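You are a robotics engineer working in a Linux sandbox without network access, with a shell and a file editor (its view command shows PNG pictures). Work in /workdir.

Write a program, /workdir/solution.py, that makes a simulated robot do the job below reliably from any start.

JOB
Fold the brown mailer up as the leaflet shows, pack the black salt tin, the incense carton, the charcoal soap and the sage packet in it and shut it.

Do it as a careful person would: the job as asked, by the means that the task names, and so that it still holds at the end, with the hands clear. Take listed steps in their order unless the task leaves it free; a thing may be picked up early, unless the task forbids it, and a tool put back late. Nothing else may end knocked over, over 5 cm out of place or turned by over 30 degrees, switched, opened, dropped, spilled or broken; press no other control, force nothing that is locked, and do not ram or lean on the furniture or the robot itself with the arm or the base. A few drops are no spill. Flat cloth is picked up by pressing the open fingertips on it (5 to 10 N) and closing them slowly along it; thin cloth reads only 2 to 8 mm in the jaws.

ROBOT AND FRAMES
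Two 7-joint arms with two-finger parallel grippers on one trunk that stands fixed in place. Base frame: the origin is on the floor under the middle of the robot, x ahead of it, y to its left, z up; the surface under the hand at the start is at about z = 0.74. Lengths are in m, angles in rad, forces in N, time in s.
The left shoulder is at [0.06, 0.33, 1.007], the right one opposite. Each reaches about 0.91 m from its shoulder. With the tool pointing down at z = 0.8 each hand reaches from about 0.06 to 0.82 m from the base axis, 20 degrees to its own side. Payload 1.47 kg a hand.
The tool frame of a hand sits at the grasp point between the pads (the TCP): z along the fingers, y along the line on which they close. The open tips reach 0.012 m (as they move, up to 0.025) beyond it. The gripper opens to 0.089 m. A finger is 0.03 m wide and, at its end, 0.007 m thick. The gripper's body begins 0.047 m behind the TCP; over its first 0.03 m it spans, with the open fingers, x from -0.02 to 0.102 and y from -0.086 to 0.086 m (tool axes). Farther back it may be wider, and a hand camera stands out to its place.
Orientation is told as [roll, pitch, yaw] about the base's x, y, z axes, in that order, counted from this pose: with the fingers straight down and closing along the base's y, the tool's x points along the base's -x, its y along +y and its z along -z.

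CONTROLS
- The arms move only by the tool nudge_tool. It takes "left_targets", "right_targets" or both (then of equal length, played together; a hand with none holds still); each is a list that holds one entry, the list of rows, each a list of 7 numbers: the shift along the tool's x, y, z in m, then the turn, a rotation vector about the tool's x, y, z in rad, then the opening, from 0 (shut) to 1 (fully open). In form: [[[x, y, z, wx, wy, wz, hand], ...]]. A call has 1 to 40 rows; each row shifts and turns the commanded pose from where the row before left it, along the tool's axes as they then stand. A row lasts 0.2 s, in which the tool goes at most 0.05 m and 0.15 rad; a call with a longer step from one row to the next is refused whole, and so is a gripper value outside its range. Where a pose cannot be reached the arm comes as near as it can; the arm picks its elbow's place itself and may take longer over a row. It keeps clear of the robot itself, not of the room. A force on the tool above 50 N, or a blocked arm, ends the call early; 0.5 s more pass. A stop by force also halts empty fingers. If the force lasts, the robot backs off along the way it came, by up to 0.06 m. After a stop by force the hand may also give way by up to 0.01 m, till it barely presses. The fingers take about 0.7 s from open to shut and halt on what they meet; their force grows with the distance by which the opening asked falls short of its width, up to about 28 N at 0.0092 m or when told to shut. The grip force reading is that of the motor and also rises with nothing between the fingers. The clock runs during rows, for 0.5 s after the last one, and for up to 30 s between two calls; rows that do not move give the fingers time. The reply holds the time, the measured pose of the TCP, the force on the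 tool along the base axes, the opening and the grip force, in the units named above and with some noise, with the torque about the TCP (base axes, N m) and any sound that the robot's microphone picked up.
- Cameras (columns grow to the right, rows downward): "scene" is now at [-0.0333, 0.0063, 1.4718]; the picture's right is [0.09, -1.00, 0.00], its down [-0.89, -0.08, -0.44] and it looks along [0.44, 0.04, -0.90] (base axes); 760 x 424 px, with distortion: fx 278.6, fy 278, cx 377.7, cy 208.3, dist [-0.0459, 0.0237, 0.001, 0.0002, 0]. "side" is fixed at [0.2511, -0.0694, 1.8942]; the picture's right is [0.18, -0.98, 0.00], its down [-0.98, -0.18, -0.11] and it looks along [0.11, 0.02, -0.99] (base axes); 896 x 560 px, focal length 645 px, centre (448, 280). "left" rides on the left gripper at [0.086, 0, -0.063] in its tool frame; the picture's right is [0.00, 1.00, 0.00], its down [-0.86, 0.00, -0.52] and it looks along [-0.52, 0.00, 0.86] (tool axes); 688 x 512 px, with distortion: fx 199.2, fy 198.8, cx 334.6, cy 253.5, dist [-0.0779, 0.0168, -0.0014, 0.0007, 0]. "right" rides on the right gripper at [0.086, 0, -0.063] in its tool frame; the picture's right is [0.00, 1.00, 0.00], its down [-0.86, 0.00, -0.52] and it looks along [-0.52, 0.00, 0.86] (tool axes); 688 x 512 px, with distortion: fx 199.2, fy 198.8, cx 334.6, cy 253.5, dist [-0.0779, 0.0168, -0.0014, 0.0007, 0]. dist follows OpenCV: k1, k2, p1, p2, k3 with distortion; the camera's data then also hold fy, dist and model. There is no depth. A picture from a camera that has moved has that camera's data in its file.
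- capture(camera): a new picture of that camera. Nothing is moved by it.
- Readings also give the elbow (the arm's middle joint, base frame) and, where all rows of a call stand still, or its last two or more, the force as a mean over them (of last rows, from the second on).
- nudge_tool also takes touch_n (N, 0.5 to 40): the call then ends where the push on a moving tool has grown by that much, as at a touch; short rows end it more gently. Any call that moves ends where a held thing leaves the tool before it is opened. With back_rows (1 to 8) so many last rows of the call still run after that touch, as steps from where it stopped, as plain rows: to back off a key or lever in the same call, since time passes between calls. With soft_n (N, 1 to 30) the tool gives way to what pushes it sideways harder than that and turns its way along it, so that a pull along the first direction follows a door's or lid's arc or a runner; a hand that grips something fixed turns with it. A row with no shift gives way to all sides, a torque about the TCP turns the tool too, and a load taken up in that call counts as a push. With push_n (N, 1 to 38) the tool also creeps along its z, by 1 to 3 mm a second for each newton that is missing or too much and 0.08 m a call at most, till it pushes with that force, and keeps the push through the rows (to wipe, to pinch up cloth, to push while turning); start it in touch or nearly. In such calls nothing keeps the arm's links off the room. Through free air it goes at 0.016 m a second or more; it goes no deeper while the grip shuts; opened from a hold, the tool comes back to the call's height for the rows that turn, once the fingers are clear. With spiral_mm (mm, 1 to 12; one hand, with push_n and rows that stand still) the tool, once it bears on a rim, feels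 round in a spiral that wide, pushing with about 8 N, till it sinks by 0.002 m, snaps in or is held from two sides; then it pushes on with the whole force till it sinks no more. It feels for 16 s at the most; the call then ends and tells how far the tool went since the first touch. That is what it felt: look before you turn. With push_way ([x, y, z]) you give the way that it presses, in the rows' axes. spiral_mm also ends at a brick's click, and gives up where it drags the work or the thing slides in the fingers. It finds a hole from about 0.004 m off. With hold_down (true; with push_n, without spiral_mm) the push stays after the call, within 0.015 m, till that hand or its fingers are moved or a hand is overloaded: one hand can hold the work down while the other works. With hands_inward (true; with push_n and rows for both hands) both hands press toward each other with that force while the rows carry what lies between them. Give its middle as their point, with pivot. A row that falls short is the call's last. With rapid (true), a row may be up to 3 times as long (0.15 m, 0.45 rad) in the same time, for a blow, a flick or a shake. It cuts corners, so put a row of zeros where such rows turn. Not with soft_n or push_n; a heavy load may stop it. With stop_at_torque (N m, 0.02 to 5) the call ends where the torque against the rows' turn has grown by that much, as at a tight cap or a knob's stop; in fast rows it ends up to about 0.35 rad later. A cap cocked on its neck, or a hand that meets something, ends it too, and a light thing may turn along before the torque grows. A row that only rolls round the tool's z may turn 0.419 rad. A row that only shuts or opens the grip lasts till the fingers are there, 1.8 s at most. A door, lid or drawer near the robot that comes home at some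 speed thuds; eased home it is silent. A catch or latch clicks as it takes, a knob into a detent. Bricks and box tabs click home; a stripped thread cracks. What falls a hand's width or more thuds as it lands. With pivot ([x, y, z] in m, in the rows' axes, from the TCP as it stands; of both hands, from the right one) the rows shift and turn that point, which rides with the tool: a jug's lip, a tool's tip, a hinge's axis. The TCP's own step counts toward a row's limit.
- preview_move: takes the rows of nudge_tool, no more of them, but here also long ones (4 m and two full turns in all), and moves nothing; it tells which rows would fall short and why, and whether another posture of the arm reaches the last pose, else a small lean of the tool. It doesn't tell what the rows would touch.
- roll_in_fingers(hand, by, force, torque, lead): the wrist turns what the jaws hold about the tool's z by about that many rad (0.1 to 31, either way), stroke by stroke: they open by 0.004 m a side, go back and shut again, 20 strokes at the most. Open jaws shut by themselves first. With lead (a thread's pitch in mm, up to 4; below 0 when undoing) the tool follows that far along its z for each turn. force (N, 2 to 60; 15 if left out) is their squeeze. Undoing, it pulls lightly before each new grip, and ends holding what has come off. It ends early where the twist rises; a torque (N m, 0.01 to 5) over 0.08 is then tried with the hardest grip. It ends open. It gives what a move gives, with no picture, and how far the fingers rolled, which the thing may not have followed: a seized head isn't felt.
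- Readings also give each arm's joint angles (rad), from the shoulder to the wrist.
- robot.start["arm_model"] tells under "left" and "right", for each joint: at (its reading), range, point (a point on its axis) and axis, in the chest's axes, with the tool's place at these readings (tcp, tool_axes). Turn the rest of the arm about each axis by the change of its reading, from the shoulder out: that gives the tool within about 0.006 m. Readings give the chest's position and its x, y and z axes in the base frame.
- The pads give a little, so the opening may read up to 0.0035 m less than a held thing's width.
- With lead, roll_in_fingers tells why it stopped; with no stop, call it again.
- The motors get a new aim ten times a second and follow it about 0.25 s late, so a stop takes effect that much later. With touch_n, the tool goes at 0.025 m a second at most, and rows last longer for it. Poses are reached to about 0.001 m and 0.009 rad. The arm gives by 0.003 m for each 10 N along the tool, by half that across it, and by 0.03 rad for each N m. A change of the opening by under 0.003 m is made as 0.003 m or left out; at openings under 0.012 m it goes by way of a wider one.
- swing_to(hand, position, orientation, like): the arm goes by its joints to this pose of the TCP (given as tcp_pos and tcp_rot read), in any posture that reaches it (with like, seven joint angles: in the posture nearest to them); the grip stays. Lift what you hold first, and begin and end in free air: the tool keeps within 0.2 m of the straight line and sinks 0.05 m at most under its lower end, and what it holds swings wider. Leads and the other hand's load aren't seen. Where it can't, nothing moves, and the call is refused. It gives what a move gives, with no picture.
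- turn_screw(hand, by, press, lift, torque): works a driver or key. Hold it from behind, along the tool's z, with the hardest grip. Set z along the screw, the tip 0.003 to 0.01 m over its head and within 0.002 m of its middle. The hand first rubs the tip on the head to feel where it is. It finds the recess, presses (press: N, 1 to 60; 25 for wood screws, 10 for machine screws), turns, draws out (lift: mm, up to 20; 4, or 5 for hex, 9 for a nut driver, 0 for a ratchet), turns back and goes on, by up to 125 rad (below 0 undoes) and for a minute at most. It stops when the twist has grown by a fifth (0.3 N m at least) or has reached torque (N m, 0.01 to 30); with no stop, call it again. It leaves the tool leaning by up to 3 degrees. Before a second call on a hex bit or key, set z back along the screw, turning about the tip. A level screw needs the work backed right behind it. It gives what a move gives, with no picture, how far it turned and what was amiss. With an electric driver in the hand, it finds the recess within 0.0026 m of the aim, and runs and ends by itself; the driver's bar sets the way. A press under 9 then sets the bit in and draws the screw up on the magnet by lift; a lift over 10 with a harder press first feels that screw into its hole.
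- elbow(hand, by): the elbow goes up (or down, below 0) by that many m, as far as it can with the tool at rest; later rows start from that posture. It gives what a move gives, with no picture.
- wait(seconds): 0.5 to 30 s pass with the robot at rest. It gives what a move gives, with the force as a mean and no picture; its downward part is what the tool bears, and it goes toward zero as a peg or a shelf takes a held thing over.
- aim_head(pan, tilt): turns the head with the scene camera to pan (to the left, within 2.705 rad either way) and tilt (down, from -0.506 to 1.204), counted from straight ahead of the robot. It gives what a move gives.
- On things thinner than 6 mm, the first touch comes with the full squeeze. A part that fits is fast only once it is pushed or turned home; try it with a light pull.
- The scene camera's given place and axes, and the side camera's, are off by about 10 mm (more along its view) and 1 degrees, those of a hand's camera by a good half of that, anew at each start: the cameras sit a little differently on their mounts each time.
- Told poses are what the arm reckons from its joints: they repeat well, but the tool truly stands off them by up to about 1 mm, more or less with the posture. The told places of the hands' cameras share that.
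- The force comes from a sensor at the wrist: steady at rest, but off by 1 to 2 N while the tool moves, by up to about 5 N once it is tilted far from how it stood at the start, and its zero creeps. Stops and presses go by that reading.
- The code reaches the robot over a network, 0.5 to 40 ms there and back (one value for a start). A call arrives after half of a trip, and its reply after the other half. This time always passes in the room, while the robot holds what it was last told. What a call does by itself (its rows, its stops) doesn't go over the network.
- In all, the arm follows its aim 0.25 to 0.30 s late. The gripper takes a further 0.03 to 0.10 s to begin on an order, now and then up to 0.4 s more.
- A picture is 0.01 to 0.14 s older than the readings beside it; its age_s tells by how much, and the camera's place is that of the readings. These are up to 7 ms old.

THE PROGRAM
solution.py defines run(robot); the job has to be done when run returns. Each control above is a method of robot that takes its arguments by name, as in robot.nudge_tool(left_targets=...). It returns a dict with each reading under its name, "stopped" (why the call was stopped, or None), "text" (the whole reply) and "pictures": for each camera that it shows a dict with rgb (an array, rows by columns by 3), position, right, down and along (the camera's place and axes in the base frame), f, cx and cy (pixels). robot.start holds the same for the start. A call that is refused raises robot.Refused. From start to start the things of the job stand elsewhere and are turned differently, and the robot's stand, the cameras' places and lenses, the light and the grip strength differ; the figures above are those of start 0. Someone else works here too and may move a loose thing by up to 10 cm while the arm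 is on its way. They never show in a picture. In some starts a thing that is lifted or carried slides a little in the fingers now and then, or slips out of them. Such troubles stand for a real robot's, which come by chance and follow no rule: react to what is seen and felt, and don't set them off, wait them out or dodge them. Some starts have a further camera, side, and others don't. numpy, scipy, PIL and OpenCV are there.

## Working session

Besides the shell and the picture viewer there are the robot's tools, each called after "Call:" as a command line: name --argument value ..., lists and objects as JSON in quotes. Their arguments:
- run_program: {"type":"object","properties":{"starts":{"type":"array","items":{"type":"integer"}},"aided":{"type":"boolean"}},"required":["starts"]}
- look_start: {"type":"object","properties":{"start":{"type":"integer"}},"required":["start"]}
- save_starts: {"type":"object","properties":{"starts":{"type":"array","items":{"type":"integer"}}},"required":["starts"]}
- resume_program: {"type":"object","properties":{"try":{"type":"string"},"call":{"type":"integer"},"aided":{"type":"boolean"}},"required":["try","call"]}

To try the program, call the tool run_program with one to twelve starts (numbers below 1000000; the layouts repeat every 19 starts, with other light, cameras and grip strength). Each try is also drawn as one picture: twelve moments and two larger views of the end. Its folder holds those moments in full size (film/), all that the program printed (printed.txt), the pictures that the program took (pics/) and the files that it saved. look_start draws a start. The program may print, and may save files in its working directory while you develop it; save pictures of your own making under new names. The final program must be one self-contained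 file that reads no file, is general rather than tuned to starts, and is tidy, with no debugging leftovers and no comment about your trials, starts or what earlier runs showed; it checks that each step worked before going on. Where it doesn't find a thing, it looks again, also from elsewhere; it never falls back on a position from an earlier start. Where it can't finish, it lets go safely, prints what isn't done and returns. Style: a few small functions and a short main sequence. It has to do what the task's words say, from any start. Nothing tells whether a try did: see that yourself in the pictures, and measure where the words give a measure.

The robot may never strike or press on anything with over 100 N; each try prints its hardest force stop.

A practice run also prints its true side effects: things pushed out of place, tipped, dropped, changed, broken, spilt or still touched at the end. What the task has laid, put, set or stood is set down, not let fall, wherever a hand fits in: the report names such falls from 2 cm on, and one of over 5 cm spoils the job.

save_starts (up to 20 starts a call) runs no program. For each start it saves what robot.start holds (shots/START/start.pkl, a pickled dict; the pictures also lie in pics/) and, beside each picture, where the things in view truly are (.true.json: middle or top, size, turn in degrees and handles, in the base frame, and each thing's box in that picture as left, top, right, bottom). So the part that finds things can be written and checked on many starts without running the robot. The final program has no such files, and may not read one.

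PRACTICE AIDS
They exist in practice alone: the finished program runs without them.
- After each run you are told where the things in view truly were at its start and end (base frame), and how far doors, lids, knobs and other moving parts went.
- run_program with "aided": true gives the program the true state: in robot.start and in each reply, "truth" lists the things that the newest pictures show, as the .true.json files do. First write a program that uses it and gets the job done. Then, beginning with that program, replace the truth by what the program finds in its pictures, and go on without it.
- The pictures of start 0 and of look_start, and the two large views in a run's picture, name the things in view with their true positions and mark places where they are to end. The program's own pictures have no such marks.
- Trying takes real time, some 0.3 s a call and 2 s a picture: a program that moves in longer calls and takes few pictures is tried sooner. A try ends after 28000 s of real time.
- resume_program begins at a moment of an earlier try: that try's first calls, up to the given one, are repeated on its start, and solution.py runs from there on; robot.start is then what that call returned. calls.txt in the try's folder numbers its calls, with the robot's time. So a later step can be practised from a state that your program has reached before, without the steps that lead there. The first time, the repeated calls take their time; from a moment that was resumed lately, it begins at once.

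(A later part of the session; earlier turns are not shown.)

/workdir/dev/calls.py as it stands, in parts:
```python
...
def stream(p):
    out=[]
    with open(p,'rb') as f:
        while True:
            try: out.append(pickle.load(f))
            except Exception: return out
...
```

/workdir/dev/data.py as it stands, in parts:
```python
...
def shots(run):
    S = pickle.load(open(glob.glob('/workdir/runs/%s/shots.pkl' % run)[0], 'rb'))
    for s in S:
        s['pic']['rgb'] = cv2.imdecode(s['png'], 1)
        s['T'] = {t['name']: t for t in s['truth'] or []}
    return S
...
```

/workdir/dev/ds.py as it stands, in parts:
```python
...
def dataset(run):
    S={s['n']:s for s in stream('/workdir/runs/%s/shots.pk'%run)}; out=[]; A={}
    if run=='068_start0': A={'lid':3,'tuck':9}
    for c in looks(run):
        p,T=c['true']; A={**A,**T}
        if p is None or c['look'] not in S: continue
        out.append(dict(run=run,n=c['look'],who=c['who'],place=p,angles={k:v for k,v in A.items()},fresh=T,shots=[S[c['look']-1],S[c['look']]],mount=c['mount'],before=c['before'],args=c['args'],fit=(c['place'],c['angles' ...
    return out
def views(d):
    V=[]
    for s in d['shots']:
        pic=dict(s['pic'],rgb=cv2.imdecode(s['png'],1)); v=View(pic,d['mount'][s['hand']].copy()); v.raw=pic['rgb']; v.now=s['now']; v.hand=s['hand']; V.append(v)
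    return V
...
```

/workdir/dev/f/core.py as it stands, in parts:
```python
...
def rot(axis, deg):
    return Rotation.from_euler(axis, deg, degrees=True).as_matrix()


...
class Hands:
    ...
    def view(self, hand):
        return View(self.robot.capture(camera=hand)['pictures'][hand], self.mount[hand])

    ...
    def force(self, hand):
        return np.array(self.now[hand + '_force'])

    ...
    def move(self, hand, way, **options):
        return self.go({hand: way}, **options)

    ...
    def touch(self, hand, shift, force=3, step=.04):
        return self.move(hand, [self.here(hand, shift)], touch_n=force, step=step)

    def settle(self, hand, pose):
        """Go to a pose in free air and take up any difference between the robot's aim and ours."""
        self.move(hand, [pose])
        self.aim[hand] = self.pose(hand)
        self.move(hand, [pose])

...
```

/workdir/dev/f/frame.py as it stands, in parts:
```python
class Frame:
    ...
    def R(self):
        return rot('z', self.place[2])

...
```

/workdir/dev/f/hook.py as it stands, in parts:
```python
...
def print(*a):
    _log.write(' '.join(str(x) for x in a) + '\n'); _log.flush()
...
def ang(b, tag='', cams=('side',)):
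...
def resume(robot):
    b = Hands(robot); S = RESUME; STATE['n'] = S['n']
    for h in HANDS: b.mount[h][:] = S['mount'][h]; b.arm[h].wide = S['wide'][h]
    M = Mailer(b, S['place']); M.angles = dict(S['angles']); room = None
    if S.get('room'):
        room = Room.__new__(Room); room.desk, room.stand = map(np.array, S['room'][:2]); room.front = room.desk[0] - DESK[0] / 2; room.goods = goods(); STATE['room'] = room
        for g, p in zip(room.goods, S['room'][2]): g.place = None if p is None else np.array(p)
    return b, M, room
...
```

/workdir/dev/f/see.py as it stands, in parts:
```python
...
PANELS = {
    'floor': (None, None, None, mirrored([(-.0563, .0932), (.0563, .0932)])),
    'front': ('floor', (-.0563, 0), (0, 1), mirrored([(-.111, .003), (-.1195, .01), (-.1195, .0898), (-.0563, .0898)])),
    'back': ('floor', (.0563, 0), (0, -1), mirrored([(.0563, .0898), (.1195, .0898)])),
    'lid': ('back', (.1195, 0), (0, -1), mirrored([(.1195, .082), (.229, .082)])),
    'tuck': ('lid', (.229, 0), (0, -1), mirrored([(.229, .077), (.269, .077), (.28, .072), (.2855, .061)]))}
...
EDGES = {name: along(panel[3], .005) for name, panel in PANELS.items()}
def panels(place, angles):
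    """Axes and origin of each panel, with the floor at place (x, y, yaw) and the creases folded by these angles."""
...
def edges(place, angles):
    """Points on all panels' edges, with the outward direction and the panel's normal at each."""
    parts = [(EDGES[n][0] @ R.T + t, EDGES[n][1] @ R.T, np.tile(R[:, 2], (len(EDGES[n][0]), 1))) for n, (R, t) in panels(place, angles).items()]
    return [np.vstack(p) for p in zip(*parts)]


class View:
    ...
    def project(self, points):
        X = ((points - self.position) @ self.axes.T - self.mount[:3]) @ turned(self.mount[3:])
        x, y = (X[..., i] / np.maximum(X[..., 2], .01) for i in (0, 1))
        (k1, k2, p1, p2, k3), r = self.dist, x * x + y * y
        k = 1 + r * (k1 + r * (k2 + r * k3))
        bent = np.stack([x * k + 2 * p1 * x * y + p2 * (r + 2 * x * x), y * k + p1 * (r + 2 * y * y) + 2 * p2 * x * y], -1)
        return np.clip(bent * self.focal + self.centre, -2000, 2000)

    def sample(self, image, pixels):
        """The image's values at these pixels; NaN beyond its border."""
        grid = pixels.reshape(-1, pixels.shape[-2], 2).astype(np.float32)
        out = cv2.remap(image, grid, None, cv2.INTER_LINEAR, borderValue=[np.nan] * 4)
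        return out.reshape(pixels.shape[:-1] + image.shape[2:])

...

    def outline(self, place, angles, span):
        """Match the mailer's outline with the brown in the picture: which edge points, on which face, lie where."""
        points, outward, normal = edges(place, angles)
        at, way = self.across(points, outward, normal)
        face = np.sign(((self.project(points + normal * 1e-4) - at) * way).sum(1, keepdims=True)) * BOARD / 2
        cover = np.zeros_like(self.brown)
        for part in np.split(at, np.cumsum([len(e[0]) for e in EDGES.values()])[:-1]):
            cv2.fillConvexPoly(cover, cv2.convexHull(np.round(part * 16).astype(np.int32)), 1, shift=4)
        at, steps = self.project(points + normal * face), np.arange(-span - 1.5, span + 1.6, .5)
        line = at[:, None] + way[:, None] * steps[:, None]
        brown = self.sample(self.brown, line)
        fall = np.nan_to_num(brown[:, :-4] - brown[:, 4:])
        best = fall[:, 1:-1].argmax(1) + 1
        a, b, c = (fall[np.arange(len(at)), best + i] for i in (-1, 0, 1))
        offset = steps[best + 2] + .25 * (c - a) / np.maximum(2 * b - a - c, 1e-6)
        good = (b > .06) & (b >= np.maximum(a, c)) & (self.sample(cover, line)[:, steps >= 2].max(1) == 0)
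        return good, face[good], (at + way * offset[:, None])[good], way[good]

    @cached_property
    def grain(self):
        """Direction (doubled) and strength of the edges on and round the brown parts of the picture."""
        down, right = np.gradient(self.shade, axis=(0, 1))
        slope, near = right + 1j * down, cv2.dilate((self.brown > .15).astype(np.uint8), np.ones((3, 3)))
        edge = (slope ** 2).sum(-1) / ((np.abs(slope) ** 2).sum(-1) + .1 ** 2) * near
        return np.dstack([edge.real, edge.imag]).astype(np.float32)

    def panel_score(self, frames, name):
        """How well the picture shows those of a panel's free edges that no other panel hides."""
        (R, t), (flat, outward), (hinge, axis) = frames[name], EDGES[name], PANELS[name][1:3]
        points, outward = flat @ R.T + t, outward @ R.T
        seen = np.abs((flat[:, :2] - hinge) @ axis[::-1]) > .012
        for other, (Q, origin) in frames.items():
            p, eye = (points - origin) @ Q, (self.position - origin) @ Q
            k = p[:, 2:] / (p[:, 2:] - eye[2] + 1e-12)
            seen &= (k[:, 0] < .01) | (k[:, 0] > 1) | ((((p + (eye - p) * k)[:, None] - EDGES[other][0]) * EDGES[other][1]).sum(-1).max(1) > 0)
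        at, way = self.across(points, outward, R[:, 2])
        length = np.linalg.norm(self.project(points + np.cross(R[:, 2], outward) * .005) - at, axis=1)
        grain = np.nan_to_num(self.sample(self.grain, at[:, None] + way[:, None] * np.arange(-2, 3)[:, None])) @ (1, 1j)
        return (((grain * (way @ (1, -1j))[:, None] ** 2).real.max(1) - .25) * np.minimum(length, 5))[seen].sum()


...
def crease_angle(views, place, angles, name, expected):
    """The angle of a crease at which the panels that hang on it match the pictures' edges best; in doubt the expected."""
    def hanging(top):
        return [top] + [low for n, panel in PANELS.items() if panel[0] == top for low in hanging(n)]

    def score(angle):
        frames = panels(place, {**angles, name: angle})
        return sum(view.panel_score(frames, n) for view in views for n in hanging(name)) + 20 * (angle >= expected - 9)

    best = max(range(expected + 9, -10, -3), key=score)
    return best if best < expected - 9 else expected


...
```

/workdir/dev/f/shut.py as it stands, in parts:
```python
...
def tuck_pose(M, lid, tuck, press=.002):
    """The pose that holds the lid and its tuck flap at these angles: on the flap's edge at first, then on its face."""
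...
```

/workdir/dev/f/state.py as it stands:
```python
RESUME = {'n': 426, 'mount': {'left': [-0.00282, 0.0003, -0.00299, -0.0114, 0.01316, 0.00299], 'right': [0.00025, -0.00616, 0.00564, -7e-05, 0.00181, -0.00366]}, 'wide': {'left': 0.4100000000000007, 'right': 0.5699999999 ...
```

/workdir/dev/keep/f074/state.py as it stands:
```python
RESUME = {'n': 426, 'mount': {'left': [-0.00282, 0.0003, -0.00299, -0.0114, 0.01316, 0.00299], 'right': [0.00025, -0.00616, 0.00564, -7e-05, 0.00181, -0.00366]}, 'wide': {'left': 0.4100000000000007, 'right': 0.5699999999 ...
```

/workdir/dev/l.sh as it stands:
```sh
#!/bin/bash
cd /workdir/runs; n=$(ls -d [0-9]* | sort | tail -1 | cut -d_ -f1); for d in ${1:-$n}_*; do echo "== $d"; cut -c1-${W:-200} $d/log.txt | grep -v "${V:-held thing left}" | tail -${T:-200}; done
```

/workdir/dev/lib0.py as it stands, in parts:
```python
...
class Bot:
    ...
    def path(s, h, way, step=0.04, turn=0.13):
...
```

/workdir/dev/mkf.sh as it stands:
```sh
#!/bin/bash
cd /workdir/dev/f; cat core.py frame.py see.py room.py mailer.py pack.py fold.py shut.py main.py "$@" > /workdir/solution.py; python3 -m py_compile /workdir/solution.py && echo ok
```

View /workdir/tmp/v.png

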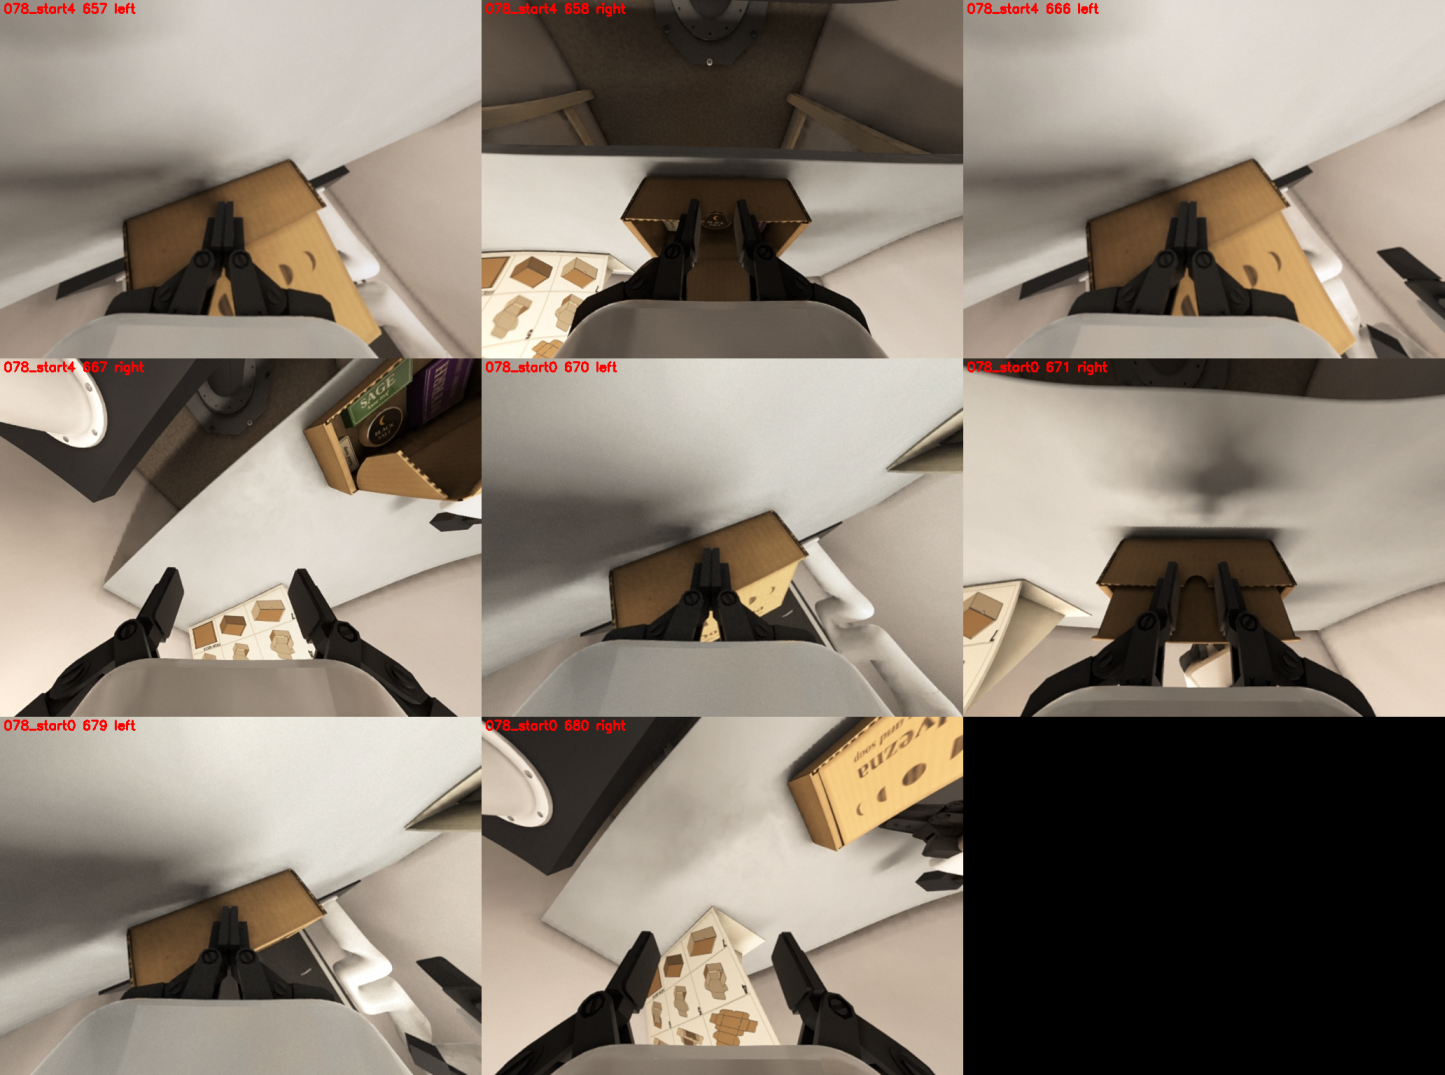

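```bash
cd /workdir; python3 - <<'E'
p='dev/f/see.py'; s=open(p).read()
s=s.replace('''    def outline(self, place, angles, span):''','''    def cover(self, points):
        """The part of the picture that the panels with these edge points fill."""
        cover = np.zeros_like(self.brown)
        for part in np.split(self.project(points), np.cumsum([len(e[0]) for e in EDGES.values()])[:-1]):
            cv2.fillConvexPoly(cover, cv2.convexHull(np.round(part * 16).astype(np.int32)), 1, shift=4)
        return cover

    def outline(self, place, angles, span):''')
s=s.replace('''        cover = np.zeros_like(self.brown)
        for part in np.split(at, np.cumsum([len(e[0]) for e in EDGES.values()])[:-1]):
            cv2.fillConvexPoly(cover, cv2.convexHull(np.round(part * 16).astype(np.int32)), 1, shift=4)
        at, steps''','''        at, steps''')
s=s.replace("(self.sample(cover, line)[:, steps >= 2].max(1) == 0)","(self.sample(self.cover(points), line)[:, steps >= 2].max(1) == 0)")
s=s.replace('''    def panel_score(self''','''    @cached_property
    def board(self):
        """Above 0 where the picture shows board, below where it doesn't; 0 on the black fingers and the hand below them."""
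        return np.clip((self.brown - .14) / .05, -.5, 1) * (self.rgb.max(-1) > 50) * (np.arange(len(self.rgb)) < 400)[:, None]

    def panel_score(self''')
s=s.replace('''        return sum(view.panel_score(frames, n) for view in views for n in hanging(name)) + 20 * (angle >= expected - 9)
''','''        area = sum((view.cover(edges(place, {**angles, name: angle})[0]) * view.board).sum() for view in views)
        return sum(view.panel_score(frames, n) for view in views for n in hanging(name)) + area / 30 + 20 * (angle >= expected - 9)
''').replace("match the pictures' edges best","match the pictures best")
open(p,'w').write(s)
E
cat > tmp/t40.py <<'E'
from ds import *
def hanging(top): return [top] + [low for n, panel in PANELS.items() if panel[0] == top for low in hanging(n)]
for run in sys.argv[1:]:
    D=dataset(run); prev=None
    for d in D:
        if d['args'] and len(d['args'][0])==1 and d['who'] in('','shut','shut/tuck_in'):
            name,exp=list(d['args'][0].items())[0]
            if prev==(name,d['n']-3) or prev==(name,d['n']-2): continue
            prev=(name,d['n'])
            V=views(d); place,ang=d['fit']; ang=dict(ang)
            if ang.get('back',0)>100: ang['back']=75
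            sc=[];ar=[]
            A=list(range(exp+9,-10,-3))
            for a in A:
                fr=panels(place,{**ang,name:a}); sc.append(sum(v.panel_score(fr,n) for v in V for n in hanging(name))); ar.append(sum((v.cover(edges(place,{**ang,name:a})[0])*v.board).sum() for v in V)/30)
            sc=np.array(sc); ar=np.array(ar); ar-=ar[3]; A=np.array(A); near=A>=exp-9; far=A<exp-20; t=sc+ar
            print(run[1:].replace('start',''),d['n'],name,'true',d['fresh'].get(name),'edge %d/%d'%(sc[near].max(),sc[far].max()),'sum %d@%d / %d@%d'%(t[near].max(),A[near][t[near].argmax()],t[far].max(),A[far][t[far].argmax()]),'->',crease_angle(V,place,ang,name,exp))
E
dev/py tmp/t40.py 074_start10 075_start4 078_start0 078_start4; cat dev/res.py; cat dev/f/e.py
```

```text
74_10 310 front true 78.8 edge 134/-41 sum 134@77 / -125@56 -> 77
74_10 364 back true 77.0 edge -39/-274 sum -43@78 / -365@54 -> 75
74_10 375 left back ear true None edge 8/-5 sum 8@82 / -5@28 -> 82
74_10 386 left front ear true None edge 17/-14 sum 17@85 / -13@13 -> 82
74_10 412 right back ear true None edge 71/38 sum 71@79 / 38@61 -> 82
74_10 423 right front ear true None edge 75/43 sum 75@85 / 43@61 -> 82
74_10 475 left wall true 46.9 edge 124/-44 sum 124@47 / -57@26 -> 47
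74_10 519 right wall true 46.9 edge 165/-32 sum 165@47 / -45@26 -> 47
74_10 731 left wing true 85.1 edge 58/37 sum 58@90 / 25@18 -> 87
74_10 760 right wing true 85.6 edge 106/46 sum 106@87 / 46@66 -> 87
74_10 780 lid true 66.2 edge 82/-154 sum 82@68 / -136@47 -> 68
74_10 789 lid true 91.5 edge 89/-68 sum 89@96 / -85@36 -> 90
75_4 176 front true 78.5 edge 126/-71 sum 126@77 / -200@56 -> 77
75_4 236 back true 2.0 edge -335/33 sum -341@78 / 422@0 -> 0
75_4 298 back true 5.5 edge -314/63 sum -317@78 / 465@3 -> 3
75_4 361 back true 4.0 edge -331/-26 sum -337@78 / 321@3 -> 3
78_0 167 front true 78.8 edge 51/-52 sum 44@80 / -273@56 -> 77
78_0 223 back true 77.1 edge -139/-306 sum -138@78 / -375@54 -> 75
78_0 234 left back ear true None edge 78/35 sum 78@79 / 35@61 -> 82
78_0 246 left front ear true None edge 79/36 sum 79@85 / 36@61 -> 82
78_0 272 right back ear true None edge 11/-8 sum 11@85 / -8@28 -> 82
78_0 284 right front ear true None edge 15/-5 sum 15@88 / -5@10 -> 82
78_0 334 left wall true 46.8 edge 141/-40 sum 141@47 / -50@26 -> 47
78_0 380 right wall true 46.9 edge 129/-26 sum 129@47 / -41@26 -> 47
78_0 621 left wing true 85.6 edge 92/50 sum 91@93 / 44@18 -> 87
78_0 649 right wing true 84.5 edge 64/33 sum 64@87 / 24@15 -> 87
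78_0 671 lid true 67.5 edge 50/-193 sum 50@68 / -223@47 -> 68
78_0 680 lid true 91.5 edge 68/-69 sum 65@96 / -155@36 -> 90
78_4 169 front true 78.3 edge 104/-70 sum 104@77 / -198@56 -> 77
78_4 248 back true 77.0 edge -109/-306 sum -110@78 / -369@54 -> 75
78_4 259 left back ear true None edge 28/4 sum 28@76 / 5@28 -> 82
78_4 271 left front ear true None edge 32/-7 sum 32@82 / -7@61 -> 82
78_4 297 right back ear true None edge 41/5 sum 41@82 / 5@28 -> 82
78_4 309 right front ear true None edge 40/-2 sum 40@88 / -2@61 -> 82
78_4 361 left wall true 46.8 edge 142/-39 sum 142@47 / -49@26 -> 47
78_4 407 right wall true 46.9 edge 173/-34 sum 173@47 / -49@26 -> 47
78_4 605 left wing true 85.2 edge 80/36 sum 80@87 / 26@15 -> 87
78_4 636 right wing true 85.9 edge 102/46 sum 102@87 / 46@66 -> 87
78_4 658 lid true 10.9 edge -135/-177 sum -80@62 / 52@14 -> 14
78_4 667 lid true 9.6 edge 73/39 sum 68@96 / 635@9 -> 9
"""res.py RUN N [fit] -> dev/f/state.py with the state at the last look up to call N"""
from calls import *
run,n=sys.argv[1],int(sys.argv[2]); L=[c for c in stream('/workdir/runs/%s/calls.pk'%run) if 'look' in c and c['look']<=n]
A={}
for c in L: A.update({k:v for k,v in c['true'][1].items() if abs(v)>2 or k in A})
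c=L[-1]; li=lambda x:None if x is None else np.round(x,5).tolist()
fit=len(sys.argv)>3
S=dict(n=n,mount={h:li(m) for h,m in c['mount'].items()},wide={h:float(c.get('wide',{}).get(h,.45)) for h in HANDS},place=li(c['place'] if fit or c['true'][0] is None else c['true'][0]),
  angles={k:float(v) for k,v in (c['angles'] if fit else {**c['angles'],**A}).items()},room=c.get('room') and (li(c['room'][0]),li(c['room'][1]),[li(p) for p in c['room'][2]]))
open('/workdir/dev/f/state.py','w').write('RESUME = %r\n'%S); print(c['look'],c['who'],S['place'],{k:round(v) for k,v in S['angles'].items()})
def run(robot):
    b, M, room = resume(robot); hand = 'left'; s = 1
    def at(d, z, gap=0., lean=0, yaw=0):
        return M.pose((-.008, s * (.0932 + d), z), s * yaw, (0, s * lean), gap, -s)
    def say(t): ang(b, '%s o%.2f gf%.1f F%s' % (t, b.now['left_opening'] * 1e3, b.now['left_gripper_force'], b.force(hand)), ('right', 'left', 'side'))
    def pinch(gap, z): return at(min(.0015 - gap, -.0034 - gap / 2), z, gap)
    b.move(hand, [pinch(gap, z) for gap, z in ((.0285, .01), (.025, .011), (.0215, .012), (.018, .013), (.014, .015))] + [pinch(.014, .015)] * 2); say(14)
    for ask in (.0102, .0097, .0092, .0087, .0082, .0077):
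        b.move(hand, [pinch(ask + .0035, .015)] * 2 + [pinch(ask, .015)] * 5); say(ask)
    b.move(hand, [pinch(.003, .015)] * 3); say(3)
    b.move(hand, [pinch(.003, z) for z in np.linspace(.015, .002, 8)]); say('down')
    b.move(hand, [pinch(.003, .009)] + [pinch(.018, .009)] * 4); say('open')
    b.move(hand, [at(-.0185, .009, .03)] * 2)
    b.rise(hand, TABLE + .11); say('up')
    b.settle(hand, at(-.004, .08))
    b.hold_down(hand, 20); say('pressed')
```

```bash
cd /workdir; dev/py dev/res.py 078_start4 648 fit; cat > dev/f/e.py <<'E'
def run(robot):
    b, M, room = resume(robot); ang(b, 'start', ('right', 'left', 'side'))
    b.settle('right', tuck_pose(M, 1, 10, -.02))
    b.move('right', [tuck_pose(M, 1, 10, -.005)])
    b.touch('right', (0, 0, -.012), 4)
    way = [(1, 10), (3, 75), (50, 78), (70, 73), (85, 56)]
    for p, q in zip(way, way[1:]):
        A = np.linspace(p, q, 10)
        for part in (A[:3], A[3:5], A[5:7], A[7:9], A[9:]):
            b.move('right', [tuck_pose(M, *a) for a in part], step=.008, touch_n=25)
            ang(b, '%s F%s' % (np.round(part[-1]), b.force('right')), ('side',))
E
dev/mkf.sh hook.py state.py e.py
```

```text
645 shut [0.38434, 0.03332, 1.02201] {'front': 90, 'back': 89, 'tuck': 9, 'lid': 0, 'left back ear': 90, 'left front ear': 90, 'right back ear': 90, 'right front ear': 90, 'left wall': 90, 'left rim': 90, 'left lining': 90, 'right wall': 90, 'right rim': 90, 'right lining': 90, 'left wing': 87, 'right wing': 87}
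ok
```

Call:
resume_program --try "078_start4" --call 648 --aided true

```text
start 4: the program ran to its end; ended at 1103 s after 47 calls; force stops 0; side effects: none; picture: runs/079_start4/film.png
truly, at the start (base frame, m): brown mailer middle [0.477, -0.071, 0.741], turned -116.0 degrees; black salt tin middle [0.622, 0.19, 0.749], turned 125.0 degrees; brown mailer inside top [0.481, -0.073, 0.743], turned -116.0 degrees; incense carton middle [0.492, 0.218, 0.749], turned -90.0 degrees; charcoal soap middle [0.399, -0.412, 0.749], turned 147.0 degrees; sage packet middle [0.535, -0.429, 0.749], turned 103.0 degrees; brown mailer left front ear middle [0.451, 0.071, 0.741], turned to -0.0 degrees (shut 90.0, open 0.0); brown mailer left outer wall middle [0.533, 0.041, 0.741], turned to -0.0 degrees (shut 90.0, open 0.0); brown mailer left wall top middle [0.548, 0.072, 0.741], turned to 0.0 degrees (shut 90.0, open 0.0); brown mailer left inner wall middle [0.564, 0.103, 0.741], turned to 0.0 degrees (shut 90.0, open 0.0); brown mailer front wall middle [0.399, -0.032, 0.741], turned to 0.0 degrees (shut 90.0, open 0.0); brown mailer left back ear middle [0.606, -0.006, 0.741], turned to 0.0 degrees (shut 90.0, open 0.0); brown mailer right inner wall middle [0.391, -0.245, 0.741], turned to 0.0 degrees (shut 90.0, open 0.0); brown mailer right wall top middle [0.407, -0.214, 0.741], turned to 0.0 degrees (shut 90.0, open 0.0); brown mailer back wall middle [0.557, -0.11, 0.741], turned to -0.0 degrees (shut 90.0, open 0.0); brown mailer right outer wall middle [0.422, -0.183, 0.741], turned to -0.0 degrees (shut 90.0, open 0.0)
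truly, at the end (base frame, m): brown mailer middle [0.385, 0.033, 0.741], turned -90.0 degrees; black salt tin middle [0.4, 0.034, 0.753], turned 83.0 degrees; brown mailer inside top [0.389, 0.033, 0.743], turned -90.0 degrees; incense carton middle [0.401, 0.097, 0.752], turned 179.0 degrees; charcoal soap middle [0.405, -0.031, 0.752], turned -178.0 degrees; sage packet middle [0.354, 0.032, 0.752], turned 91.0 degrees; brown mailer back wall middle [0.441, 0.033, 0.773], turned to 91.2 degrees (shut 90.0, open 0.0); brown mailer front wall middle [0.329, 0.032, 0.773], turned to 89.8 degrees (shut 90.0, open 0.0); brown mailer lid middle [0.428, 0.033, 0.858], turned to 11.5 degrees (shut 90.0, open 0.0); brown mailer left back ear middle [0.415, 0.123, 0.771], turned to 89.5 degrees (shut 90.0, open 0.0); brown mailer left lid wing middle [0.405, 0.117, 0.853], turned to 85.3 degrees (shut 90.0, open 0.0); brown mailer right back ear middle [0.417, -0.057, 0.771], turned to 89.5 degrees (shut 90.0, open 0.0); brown mailer right front ear middle [0.355, -0.057, 0.772], turned to 89.5 degrees (shut 90.0, open 0.0); brown mailer left inner wall middle [0.385, 0.119, 0.773], turned to 85.9 degrees (shut 90.0, open 0.0); brown mailer left front ear middle [0.353, 0.123, 0.772], turned to 89.5 degrees (shut 90.0, open 0.0); brown mailer left wall top middle [0.385, 0.123, 0.804], turned to 93.4 degrees (shut 90.0, open 0.0)
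truly, parts that move: brown mailer left front ear turns from 90 (shut) to 0 (open) degrees: -0 at the start, -8.7 to 129.1 on the way, 89.5 at the end; brown mailer left outer wall turns from 90 (shut) to 0 (open) degrees: -0 at the start, -0 to 91.1 on the way, 89.6 at the end; brown mailer left wall top turns from 90 (shut) to 0 (open) degrees: 0 at the start, -0.2 to 98.6 on the way, 93.4 at the end; brown mailer left inner wall turns from 90 (shut) to 0 (open) degrees: 0 at the start, 0 to 104.1 on the way, 85.9 at the end; brown mailer front wall turns from 90 (shut) to 0 (open) degrees: 0 at the start, 0 to 139.1 on the way, 89.8 at the end; brown mailer left back ear turns from 90 (shut) to 0 (open) degrees: 0 at the start, -1.2 to 136.3 on the way, 89.5 at the end; brown mailer right inner wall turns from 90 (shut) to 0 (open) degrees: 0 at the start, 0 to 109.9 on the way, 85 at the end; brown mailer right wall top turns from 90 (shut) to 0 (open) degrees: 0 at the start, -0.3 to 99.6 on the way, 94.3 at the end
```

```bash
cd /workdir; W=200 dev/l.sh
```

```text
== 079_start4
651 start [0.385 0.032 1.   ] back=89.5 lbe=89.5 ll=85.9 lr=93.4 lw=89.6 lg=85.1 lid=1.8 rbe=89.5 rl=85.0 rg=85.9
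657 [ 1. 24.] F[-0.4 -2.9  7. ]  lid=4.6 tuck=16.2
659 [ 2. 39.] F[-1.7 -3.8  9.7]  lid=6.2 tuck=28.5
661 [ 2. 53.] F[-1.7 -2.1  5.5]  lid=5.0 tuck=50.4
663 [ 3. 68.] F[-1.3 -1.2  3.4]  tuck=66.8
665 [ 3. 75.] F[-0.8 -0.4  2.6]  tuck=74.7
667 [13. 76.] F[-0.2  0.2  2.1]  back=90.5 lid=13.5 tuck=76.0
669 [24. 76.] F[0.3 0.4 2.7]  back=91.2 lid=21.8 tuck=78.4
671 [34. 77.] F[-0.1  0.   2.3]  lg=86.3 lid=32.6 tuck=79.1
673 [45. 78.] F[ 0.4  0.  -0.7]  front=89.8 lg=85.3 lid=11.5 tuck=46.1
675 [50. 78.] F[ 0.4  0.  -0.3]  
677 [54. 77.] F[ 0.3 -0.3 -0.6]  
679 [59. 76.] F[ 0.5  0.1 -0.4]  
681 [63. 75.] F[ 0.4  0.1 -0.5]  
683 [68. 74.] F[ 0.3 -0.2 -0.6]  lfe=89.5
685 [70. 73.] F[ 0.3  0.  -0.6]  
687 [73. 69.] F[ 0.2 -0.1 -0.4]  rfe=89.5
689 [77. 65.] F[ 0.4 -0.2 -0.6]  
691 [80. 62.] F[ 0.3 -0.1 -0.7]  
693 [83. 58.] F[ 0.2  0.2 -0.5]  
695 [85. 56.] F[ 0.1 -0.1 -0.8]  
```

```bash
cd /workdir; cat > dev/f/e.py <<'E'
def run(robot):
    b, M, room = resume(robot); ang(b, 'start', ('right', 'left', 'side'))
    b.settle('right', tuck_pose(M, 1, 10, -.02))
    b.move('right', [tuck_pose(M, 1, 10, -.005)])
    b.touch('right', (0, 0, -.012), 4)
    b.move('right', [tuck_pose(M, *a) for a in [*np.linspace((1, 10), (3, 75), 10), *np.linspace((3, 75), (28, 77), 6)]], step=.008)
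    for lid in np.arange(30, 48, 1.5):
        b.move('right', [tuck_pose(M, lid, 77)] * 3)
        ang(b, '%s F%s' % (lid, b.force('right')), ('side', 'right'))
E
dev/mkf.sh hook.py state.py e.py
```

```text
ok
```

Call:
resume_program --try "078_start4" --call 648 --aided true

```text
start 4: the program ran to its end; ended at 1099 s after 44 calls; force stops 0; side effects: order box back is still touched; order box flap is still touched; picture: runs/080_start4/film.png
truly, at the start (base frame, m): brown mailer middle [0.477, -0.071, 0.741], turned -116.0 degrees; black salt tin middle [0.622, 0.19, 0.749], turned 125.0 degrees; brown mailer inside top [0.481, -0.073, 0.743], turned -116.0 degrees; incense carton middle [0.492, 0.218, 0.749], turned -90.0 degrees; charcoal soap middle [0.399, -0.412, 0.749], turned 147.0 degrees; sage packet middle [0.535, -0.429, 0.749], turned 103.0 degrees; brown mailer left front ear middle [0.451, 0.071, 0.741], turned to -0.0 degrees (shut 90.0, open 0.0); brown mailer left outer wall middle [0.533, 0.041, 0.741], turned to -0.0 degrees (shut 90.0, open 0.0); brown mailer left wall top middle [0.548, 0.072, 0.741], turned to 0.0 degrees (shut 90.0, open 0.0); brown mailer left inner wall middle [0.564, 0.103, 0.741], turned to 0.0 degrees (shut 90.0, open 0.0); brown mailer front wall middle [0.399, -0.032, 0.741], turned to 0.0 degrees (shut 90.0, open 0.0); brown mailer left back ear middle [0.606, -0.006, 0.741], turned to 0.0 degrees (shut 90.0, open 0.0); brown mailer right inner wall middle [0.391, -0.245, 0.741], turned to 0.0 degrees (shut 90.0, open 0.0); brown mailer right wall top middle [0.407, -0.214, 0.741], turned to 0.0 degrees (shut 90.0, open 0.0); brown mailer back wall middle [0.557, -0.11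, 0.741], turned to -0.0 degrees (shut 90.0, open 0.0); brown mailer right outer wall middle [0.422, -0.183, 0.741], turned to -0.0 degrees (shut 90.0, open 0.0)
truly, at the end (base frame, m): brown mailer middle [0.387, 0.032, 0.741], turned -89.0 degrees; black salt tin middle [0.401, 0.033, 0.753], turned 83.0 degrees; brown mailer inside top [0.391, 0.032, 0.743], turned -89.0 degrees; incense carton middle [0.402, 0.096, 0.752], turned 179.0 degrees; charcoal soap middle [0.406, -0.032, 0.752], turned -178.0 degrees; sage packet middle [0.355, 0.031, 0.752], turned 91.0 degrees; brown mailer tuck flap middle [0.339, 0.032, 0.863], turned to 77.7 degrees (shut 90.0, open 0.0); brown mailer back wall middle [0.443, 0.033, 0.773], turned to 91.2 degrees (shut 90.0, open 0.0); brown mailer lid middle [0.402, 0.032, 0.842], turned to 45.7 degrees (shut 90.0, open 0.0); brown mailer front wall middle [0.33, 0.032, 0.773], turned to 89.8 degrees (shut 90.0, open 0.0); brown mailer left inner wall middle [0.386, 0.119, 0.773], turned to 85.9 degrees (shut 90.0, open 0.0); brown mailer left lid wing middle [0.385, 0.115, 0.825], turned to 88.0 degrees (shut 90.0, open 0.0); brown mailer left wall top middle [0.386, 0.123, 0.804], turned to 93.4 degrees (shut 90.0, open 0.0); brown mailer left outer wall middle [0.386, 0.126, 0.773], turned to 89.6 degrees (shut 90.0, open 0.0); brown mailer right lid wing middle [0.386, -0.05, 0.825], turned to 88.0 degrees (shut 90.0, open 0.0); brown mailer right inner wall middle [0.388, -0.054, 0.773], turned to 85.0 degrees (shut 90.0, open 0.0)
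truly, parts that move: brown mailer left front ear turns from 90 (shut) to 0 (open) degrees: -0 at the start, -0 to -0 on the way, -0 at the end; brown mailer left outer wall turns from 90 (shut) to 0 (open) degrees: -0 at the start, -0 to 89.6 on the way, 89.6 at the end; brown mailer left wall top turns from 90 (shut) to 0 (open) degrees: 0 at the start, 0 to 93.4 on the way, 93.4 at the end; brown mailer left inner wall turns from 90 (shut) to 0 (open) degrees: 0 at the start, 0 to 85.9 on the way, 85.9 at the end; brown mailer front wall turns from 90 (shut) to 0 (open) degrees: 0 at the start, 0 to 89.8 on the way, 89.8 at the end; brown mailer left back ear turns from 90 (shut) to 0 (open) degrees: 0 at the start, 0 to 0 on the way, 0 at the end; brown mailer right inner wall turns from 90 (shut) to 0 (open) degrees: 0 at the start, 0 to 85 on the way, 85 at the end; brown mailer right wall top turns from 90 (shut) to 0 (open) degrees: 0 at the start, 0 to 94.3 on the way, 94.3 at the end
```

```bash
cd /workdir; W=200 dev/l.sh
```

```text
== 080_start4
651 start [0.385 0.032 1.   ] back=89.5 ll=85.9 lr=93.4 lw=89.6 lg=85.1 lid=1.8 rl=85.0 rr=94.3 rw=89.6 rg=85.9
659 30.0 F[-0.4 -0.3  2.6]  back=91.2 lid=28.2 tuck=78.8
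662 31.5 F[0.  0.3 2.4]  lid=30.0
665 33.0 F[-0.1  0.4  2.2]  lg=85.9 lid=31.3
668 34.5 F[-0.9  0.1  2.7]  lid=32.9
671 36.0 F[-0.3  0.5  2.3]  front=89.8 lid=34.2 rg=86.6 tuck=80.0
674 37.5 F[-0.4  1.2  2. ]  lid=36.0
677 39.0 F[-0.3  0.7  2.1]  lid=37.4
680 40.5 F[-0.6  0.4  2.1]  lid=39.3
683 42.0 F[-0.7  0.3  2.1]  lid=40.9 tuck=78.3
686 43.5 F[-1.1  1.   2. ]  lid=42.5 tuck=77.5
689 45.0 F[-1.2 -0.4  1.4] [0.387 0.032 1.   ] lid=44.3
692 46.5 F[-0.8 -0.6  1.9]  lid=45.7
```

```bash
cd /workdir; dev/py dev/calls.py 078_start4 566 590 lr | cut -c1-150; grep -h "lg=\|rg=" runs/07[4-8]*/log.txt | cut -c1-100; python3 - <<'E'
import sys; sys.path.insert(0,'/workdir/dev')
from calls import *
for run in ('078_start4','078_start0','074_start10'):
    last={}
    for s in stream('/workdir/runs/%s/shots.pk'%run):
        T={t['name']:t for t in s['truth'] or []}
        if 'brown mailer' not in T or not ('pack' in s['tag'] or 'shut' in s['tag'] or 'put_in' in s['tag'] or 'pick' in s['tag']): continue
        m=T['brown mailer']; R=rot('z',m['yaw']+90)
        for n in ('incense carton','charcoal soap','sage packet','black salt tin'):
            if n in T:
                p=R.T@(np.array(T[n]['centre'])-m['centre'])*1e3
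                if abs(p[1])<90 and p[2]<30 and np.abs(p-last.get(n,0)).max()>1.5: print(run,s['n'],n,np.round(p),(T[n]['yaw']-m['yaw'])%180); last[n]=p
E
```

```text
566 travel nu |l tip[-24.7 254.2  48.2] g48 F[-0.8 -0.5 -0.6] |r tip[ -30.6 -260.   199.9] g89 F[ 0.6  0.2 -0.5]
567 travel nu |l tip[15.6 -0.9 89.7] g48 F[-0.6 -0.7 -0.5] |r tip[ -30.6 -260.   199.9] g89 F[ 0.5  0.  -0.5]
  look 569 [0.392 0.034 0.   ] {'back': 89, 'tuck': 10, 'right rim': 91, 'left rim': 92, 'front': 90, 'right lining': 88, 'left lining': 88}
571 travel nu |l tip[17.   1.2 90.4] g48 F[-0.8 -0.4 -0.8] |r tip[ -30.5 -260.   199.9] g89 F[ 0.5  0.1 -0.6]
572 carry nu |l tip[16.6  0.8 46.2] g48 F[-1.  -0.5 -0.5] |r tip[ -30.5 -260.   199.9] g89 F[ 0.4  0.1 -0.6]
573 carry nu |l tip[16.8  0.8 13.3] g48 F[-1.  -0.4 -0.6] |r tip[ -30.5 -260.   199.9] g89 F[ 0.5  0.2 -0.7]
574 set_down nu |l tip[16.6  0.9 14.1] g54 F[-0.8 -0.3 -0.1] |r tip[ -30.6 -260.   199.9] g89 F[ 0.5  0.2 -0.6]
575 set_down nu |l tip[16.7  1.2 90.1] g54 F[-1.  -0.4 -0.4] |r tip[ -30.6 -260.   199.9] g89 F[ 0.4  0.1 -0.6]
576 pack nu |l tip[ -8.5   0.7 114.4] g54 F[-1.1 -0.3 -0.4] |r tip[ -30.4 -260.1  199.9] g89 F[ 0.4  0.1 -0.5]
577 travel nu |l tip[-11.1   0.9 199.8] g88 F[-0.8 -0.3  0.2] |r tip[ -30.3 -260.1  199.9] g89 F[ 0.4 -0.1 -0.6]
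578 swing sw |l tip[-29.5 259.8 199.8] g88 F[-1.1 -0.5 -0.1] |r tip[ -30.1 -260.1  199.8] g89 F[ 0.6 -0.2 -0.8]
579 travel nu |l tip[-29.4 259.9 199.9] g88 F[-0.9 -0.4  0. ] |r tip[ -30.1 -260.1  199.8] g89 F[ 0.7 -0.1 -0.8]
580 swing sw |l tip[-29.5 259.9 199.9] g88 F[-1.  -0.5  0. ] |r tip[ -28.6 -259.1  200. ] g89 F[ 0.2  0.  -0.8]
581 hold_wall nu |l tip[-29.5 260.  199.9] g88 F[-0.9 -0.5  0. ] |r tip[-30.1 -88.3 120.2] g0 F[ 0.8 -0.4 -0.9]
582 settle nu |l tip[-29.3 259.9 199.7] g88 F[-0.9  0.   0.1] |r tip[-30.1 -88.8  79.7] g0 F[ 0.3 -0.1 -1. ]
583 settle nu |l tip[-29.1 259.9 199.7] g88 F[-1.1 -0.3 -0.1] |r tip[-28.7 -89.   80.6] g0 F[ 0.5 -0.1 -0.8]
584 touch nu |l tip[-29.1 259.9 199.8] g88 F[-1.1 -0.3  0.1] |r tip[-29.2 -88.3  67.9] g0 F[ 0.3 -0.7  0.7]
585 hold_down nu |l tip[-29.4 259.9 199.9] g88 F[-1.  -0.4  0.1] |r tip[-28.3 -87.   67.3] g0 F[-6.3 -3.5 18.1]
586 hold_down nu |l tip[-29.5 259.8 199.9] g88 F[-1.1 -0.3 -0.1] |r tip[-28.4 -87.1  67.2] g0 F[-0.8 -5.5 35.7]
587 hold_down nu |l tip[-29.5 259.9 199.9] g88 F[-1.  -0.3  0. ] |r tip[-28.4 -87.1  67.2] g0 F[ 0.4 -0.4 35.1]
  look 589 [0.392 0.035 0.   ] {'right rim': 94, 'right front ear': 90, 'right wall': 90, 'right lining': 86, 'right back ear': 90, 'front': 90, 'back
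731 shut e[0.1 1.8 0.3] lg=85/87
760 shut e[-0.3  1.   0.6] rg=86/87
780 shut/tuck_in e[-0.2 -0.2  0. ] lg=88/87 lid=66/68 rg=88/87 tuck=104/100
624 shut e[-1.1  0.7 -0.1] lg=86/87
621 shut e[-0.5  1.1 -0.2] lg=86/87
649 shut e[-1.6  0.2 -0.3] rg=84/87
671 shut/tuck_in e[-0.  -0.9  0.6] lg=88/87 lid=68/68 rg=88/87 tuck=104/100
605 shut e[-0.5  0.8 -0.4] lg=85/87 rl=85/90
636 shut e[-0.2  0.9  0.6] rg=86/87
078_start4 507 incense carton [15. 32. 11.] 89.0
078_start4 534 incense carton [16. 64. 11.] 89.0
078_start4 534 charcoal soap [ 18. -64.  11.] 92.0
078_start4 557 sage packet [-31.   0.  11.] 1.0
078_start4 588 black salt tin [15.  0. 11.] 173.0
078_start0 501 incense carton [17. 32. 11.] 89.0
078_start0 528 incense carton [18. 56. 11.] 88.0
078_start0 528 charcoal soap [ 19. -57.  11.] 92.0
078_start0 573 sage packet [-32.  -0.  11.] 178.0
078_start0 604 incense carton [17. 60. 11.] 88.0
078_start0 604 charcoal soap [ 18. -59.  10.] 92.0
078_start0 604 black salt tin [14.  1. 11.] 116.0
078_start0 632 charcoal soap [ 19. -60.  12.] 93.0
074_start10 27 charcoal soap [-192.  -44.    8.] 161.0
074_start10 629 incense carton [15. 32. 11.] 90.0
074_start10 655 incense carton [16. 56. 11.] 88.0
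074_start10 655 charcoal soap [ 20. -56.  11.] 95.0
074_start10 677 sage packet [-31.   0.  11.] 179.0
074_start10 716 incense carton [16. 61. 11.] 88.0
074_start10 716 charcoal soap [ 20. -58.  10.] 95.0
074_start10 716 black salt tin [14.  2. 11.] 95.0
```

```bash
cd /workdir; dev/py dev/calls.py 078_start4 515 536 r | grep -v swing | cut -c1-150; dev/py dev/calls.py 078_start0 508 528 r | grep -v swing| cut -c1-150;  dev/py dev/calls.py 077_start0 505 528 r | grep "spread\|set_down"| cut -c1-150
```

```text
516 travel nu |r tip[ -26.1 -254.1   48.8] g38 F[ 0.4 -0.7 -0.9]
517 travel nu |r tip[  6.4 -29.9  89.3] g38 F[ 0.4 -0.4 -1.1]
  look 519 [0.392 0.035 0.   ] {'right rim': 91, 'right lining': 88, 'back': 89, 'right wall': 90, 'front': 90, 'tuck': 10, 'right back ear': 90, 'rig
521 travel nu |r tip[  6.1 -31.1  89.6] g38 F[ 0.3 -0.4 -1.2]
522 carry nu |r tip[  6.  -31.1  46.4] g38 F[ 0.5 -0.4 -1. ]
523 carry nu |r tip[  6.  -31.3  13.1] g38 F[ 0.4 -0.6 -1. ]
524 set_down nu |r tip[  5.9 -31.2  13.6] g43 F[ 0.5 -0.4 -0.4]
525 set_down nu |r tip[  6.  -31.2  90.2] g43 F[ 0.2 -0.4 -0.6]
526 spread nu |r tip[16.   0.1 49.9] g0 F[ 0.  -0.6 -0.5]
527 spread nu |r tip[15.4 -0.5 13.1] g0 F[ 0.1 -0.7 -0.6]
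528 spread nu |r tip[15.8 -0.1 13.2] g55 F[ 0.3 -0.5 -0.5]
529 spread nu |r tip[15.5 -0.8 90.2] g55 F[ 0.3 -0.6 -0.5]
530 pack nu |r tip[ -9.8  -0.9 114.4] g55 F[ 0.3 -0.8 -0.7]
531 travel nu |r tip[ -31.1 -260.2  200.4] g89 F[ 0.7  0.  -0.3]
535 hover nu |r tip[ 143.5 -464.    89.9] g89 F[ 0.5  0.1 -0.1]
508 travel nu |r tip[ -33.3 -242.6   43. ] g38 F[-0.2  0.2 -1.7]
510 travel nu |r tip[ -28.2 -253.6   47.9] g38 F[-0.5  0.1 -1.5]
511 travel nu |r tip[  5.5 -31.2  90.3] g38 F[-0.2  0.  -1.7]
  look 513 [0.397 0.124 1.   ] {'right rim': 93, 'right lining': 86, 'right wall': 90, 'back': 90, 'tuck': 10, 'front': 90, 'right back ear': 90, 'rig
515 travel nu |r tip[  6.5 -31.9  90.2] g38 F[-0.4  0.2 -1.5]
516 carry nu |r tip[  6.2 -32.3  45.4] g38 F[-0.3  0.4 -1.7]
517 carry nu |r tip[  6.1 -31.4  13.2] g38 F[-0.2  0.5 -1.5]
518 set_down nu |r tip[  6.1 -31.3  13.8] g43 F[-0.2  0.6 -0.8]
519 set_down nu |r tip[  5.4 -31.2  90.1] g43 F[ 0.   0.4 -1.3]
520 spread nu |r tip[15.7 -1.  49.8] g0 F[-0.2  0.4 -1.1]
521 spread nu |r tip[15.7 -0.2 15. ] g0 F[-0.5  0.3  2.2]
522 spread nu |r tip[15.  -0.9 15.6] g56 F[-1.2  0.1  5.1]
523 spread nu |r tip[15.4 -1.  89.4] g55 F[-0.2  0.  -1.4]
524 pack nu |r tip[-10.3  -1.  114.5] g55 F[-0.3  0.3 -1. ]
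525 travel nu |r tip[ -31.9 -260.2  199.2] g88 F[-0.9  0.6 -0.9]
524 set_down nu |r tip[  7.  -30.8  13.9] g43 F[-0.1 -0.  -1.3]
525 set_down nu |r tip[  6.8 -31.6  90.4] g43 F[-0.3  0.3 -1.2]
526 spread nu |r tip[16.1  0.2 50.2] g0 F[-0.1  0.3 -1.3]
527 spread nu |r tip[16.   1.1 15.2] g0 F[-0.3  0.4  2.3]
528 spread nu |r tip[16.   0.3 15.1] g55 F[-0.4  0.3  3.1]
```

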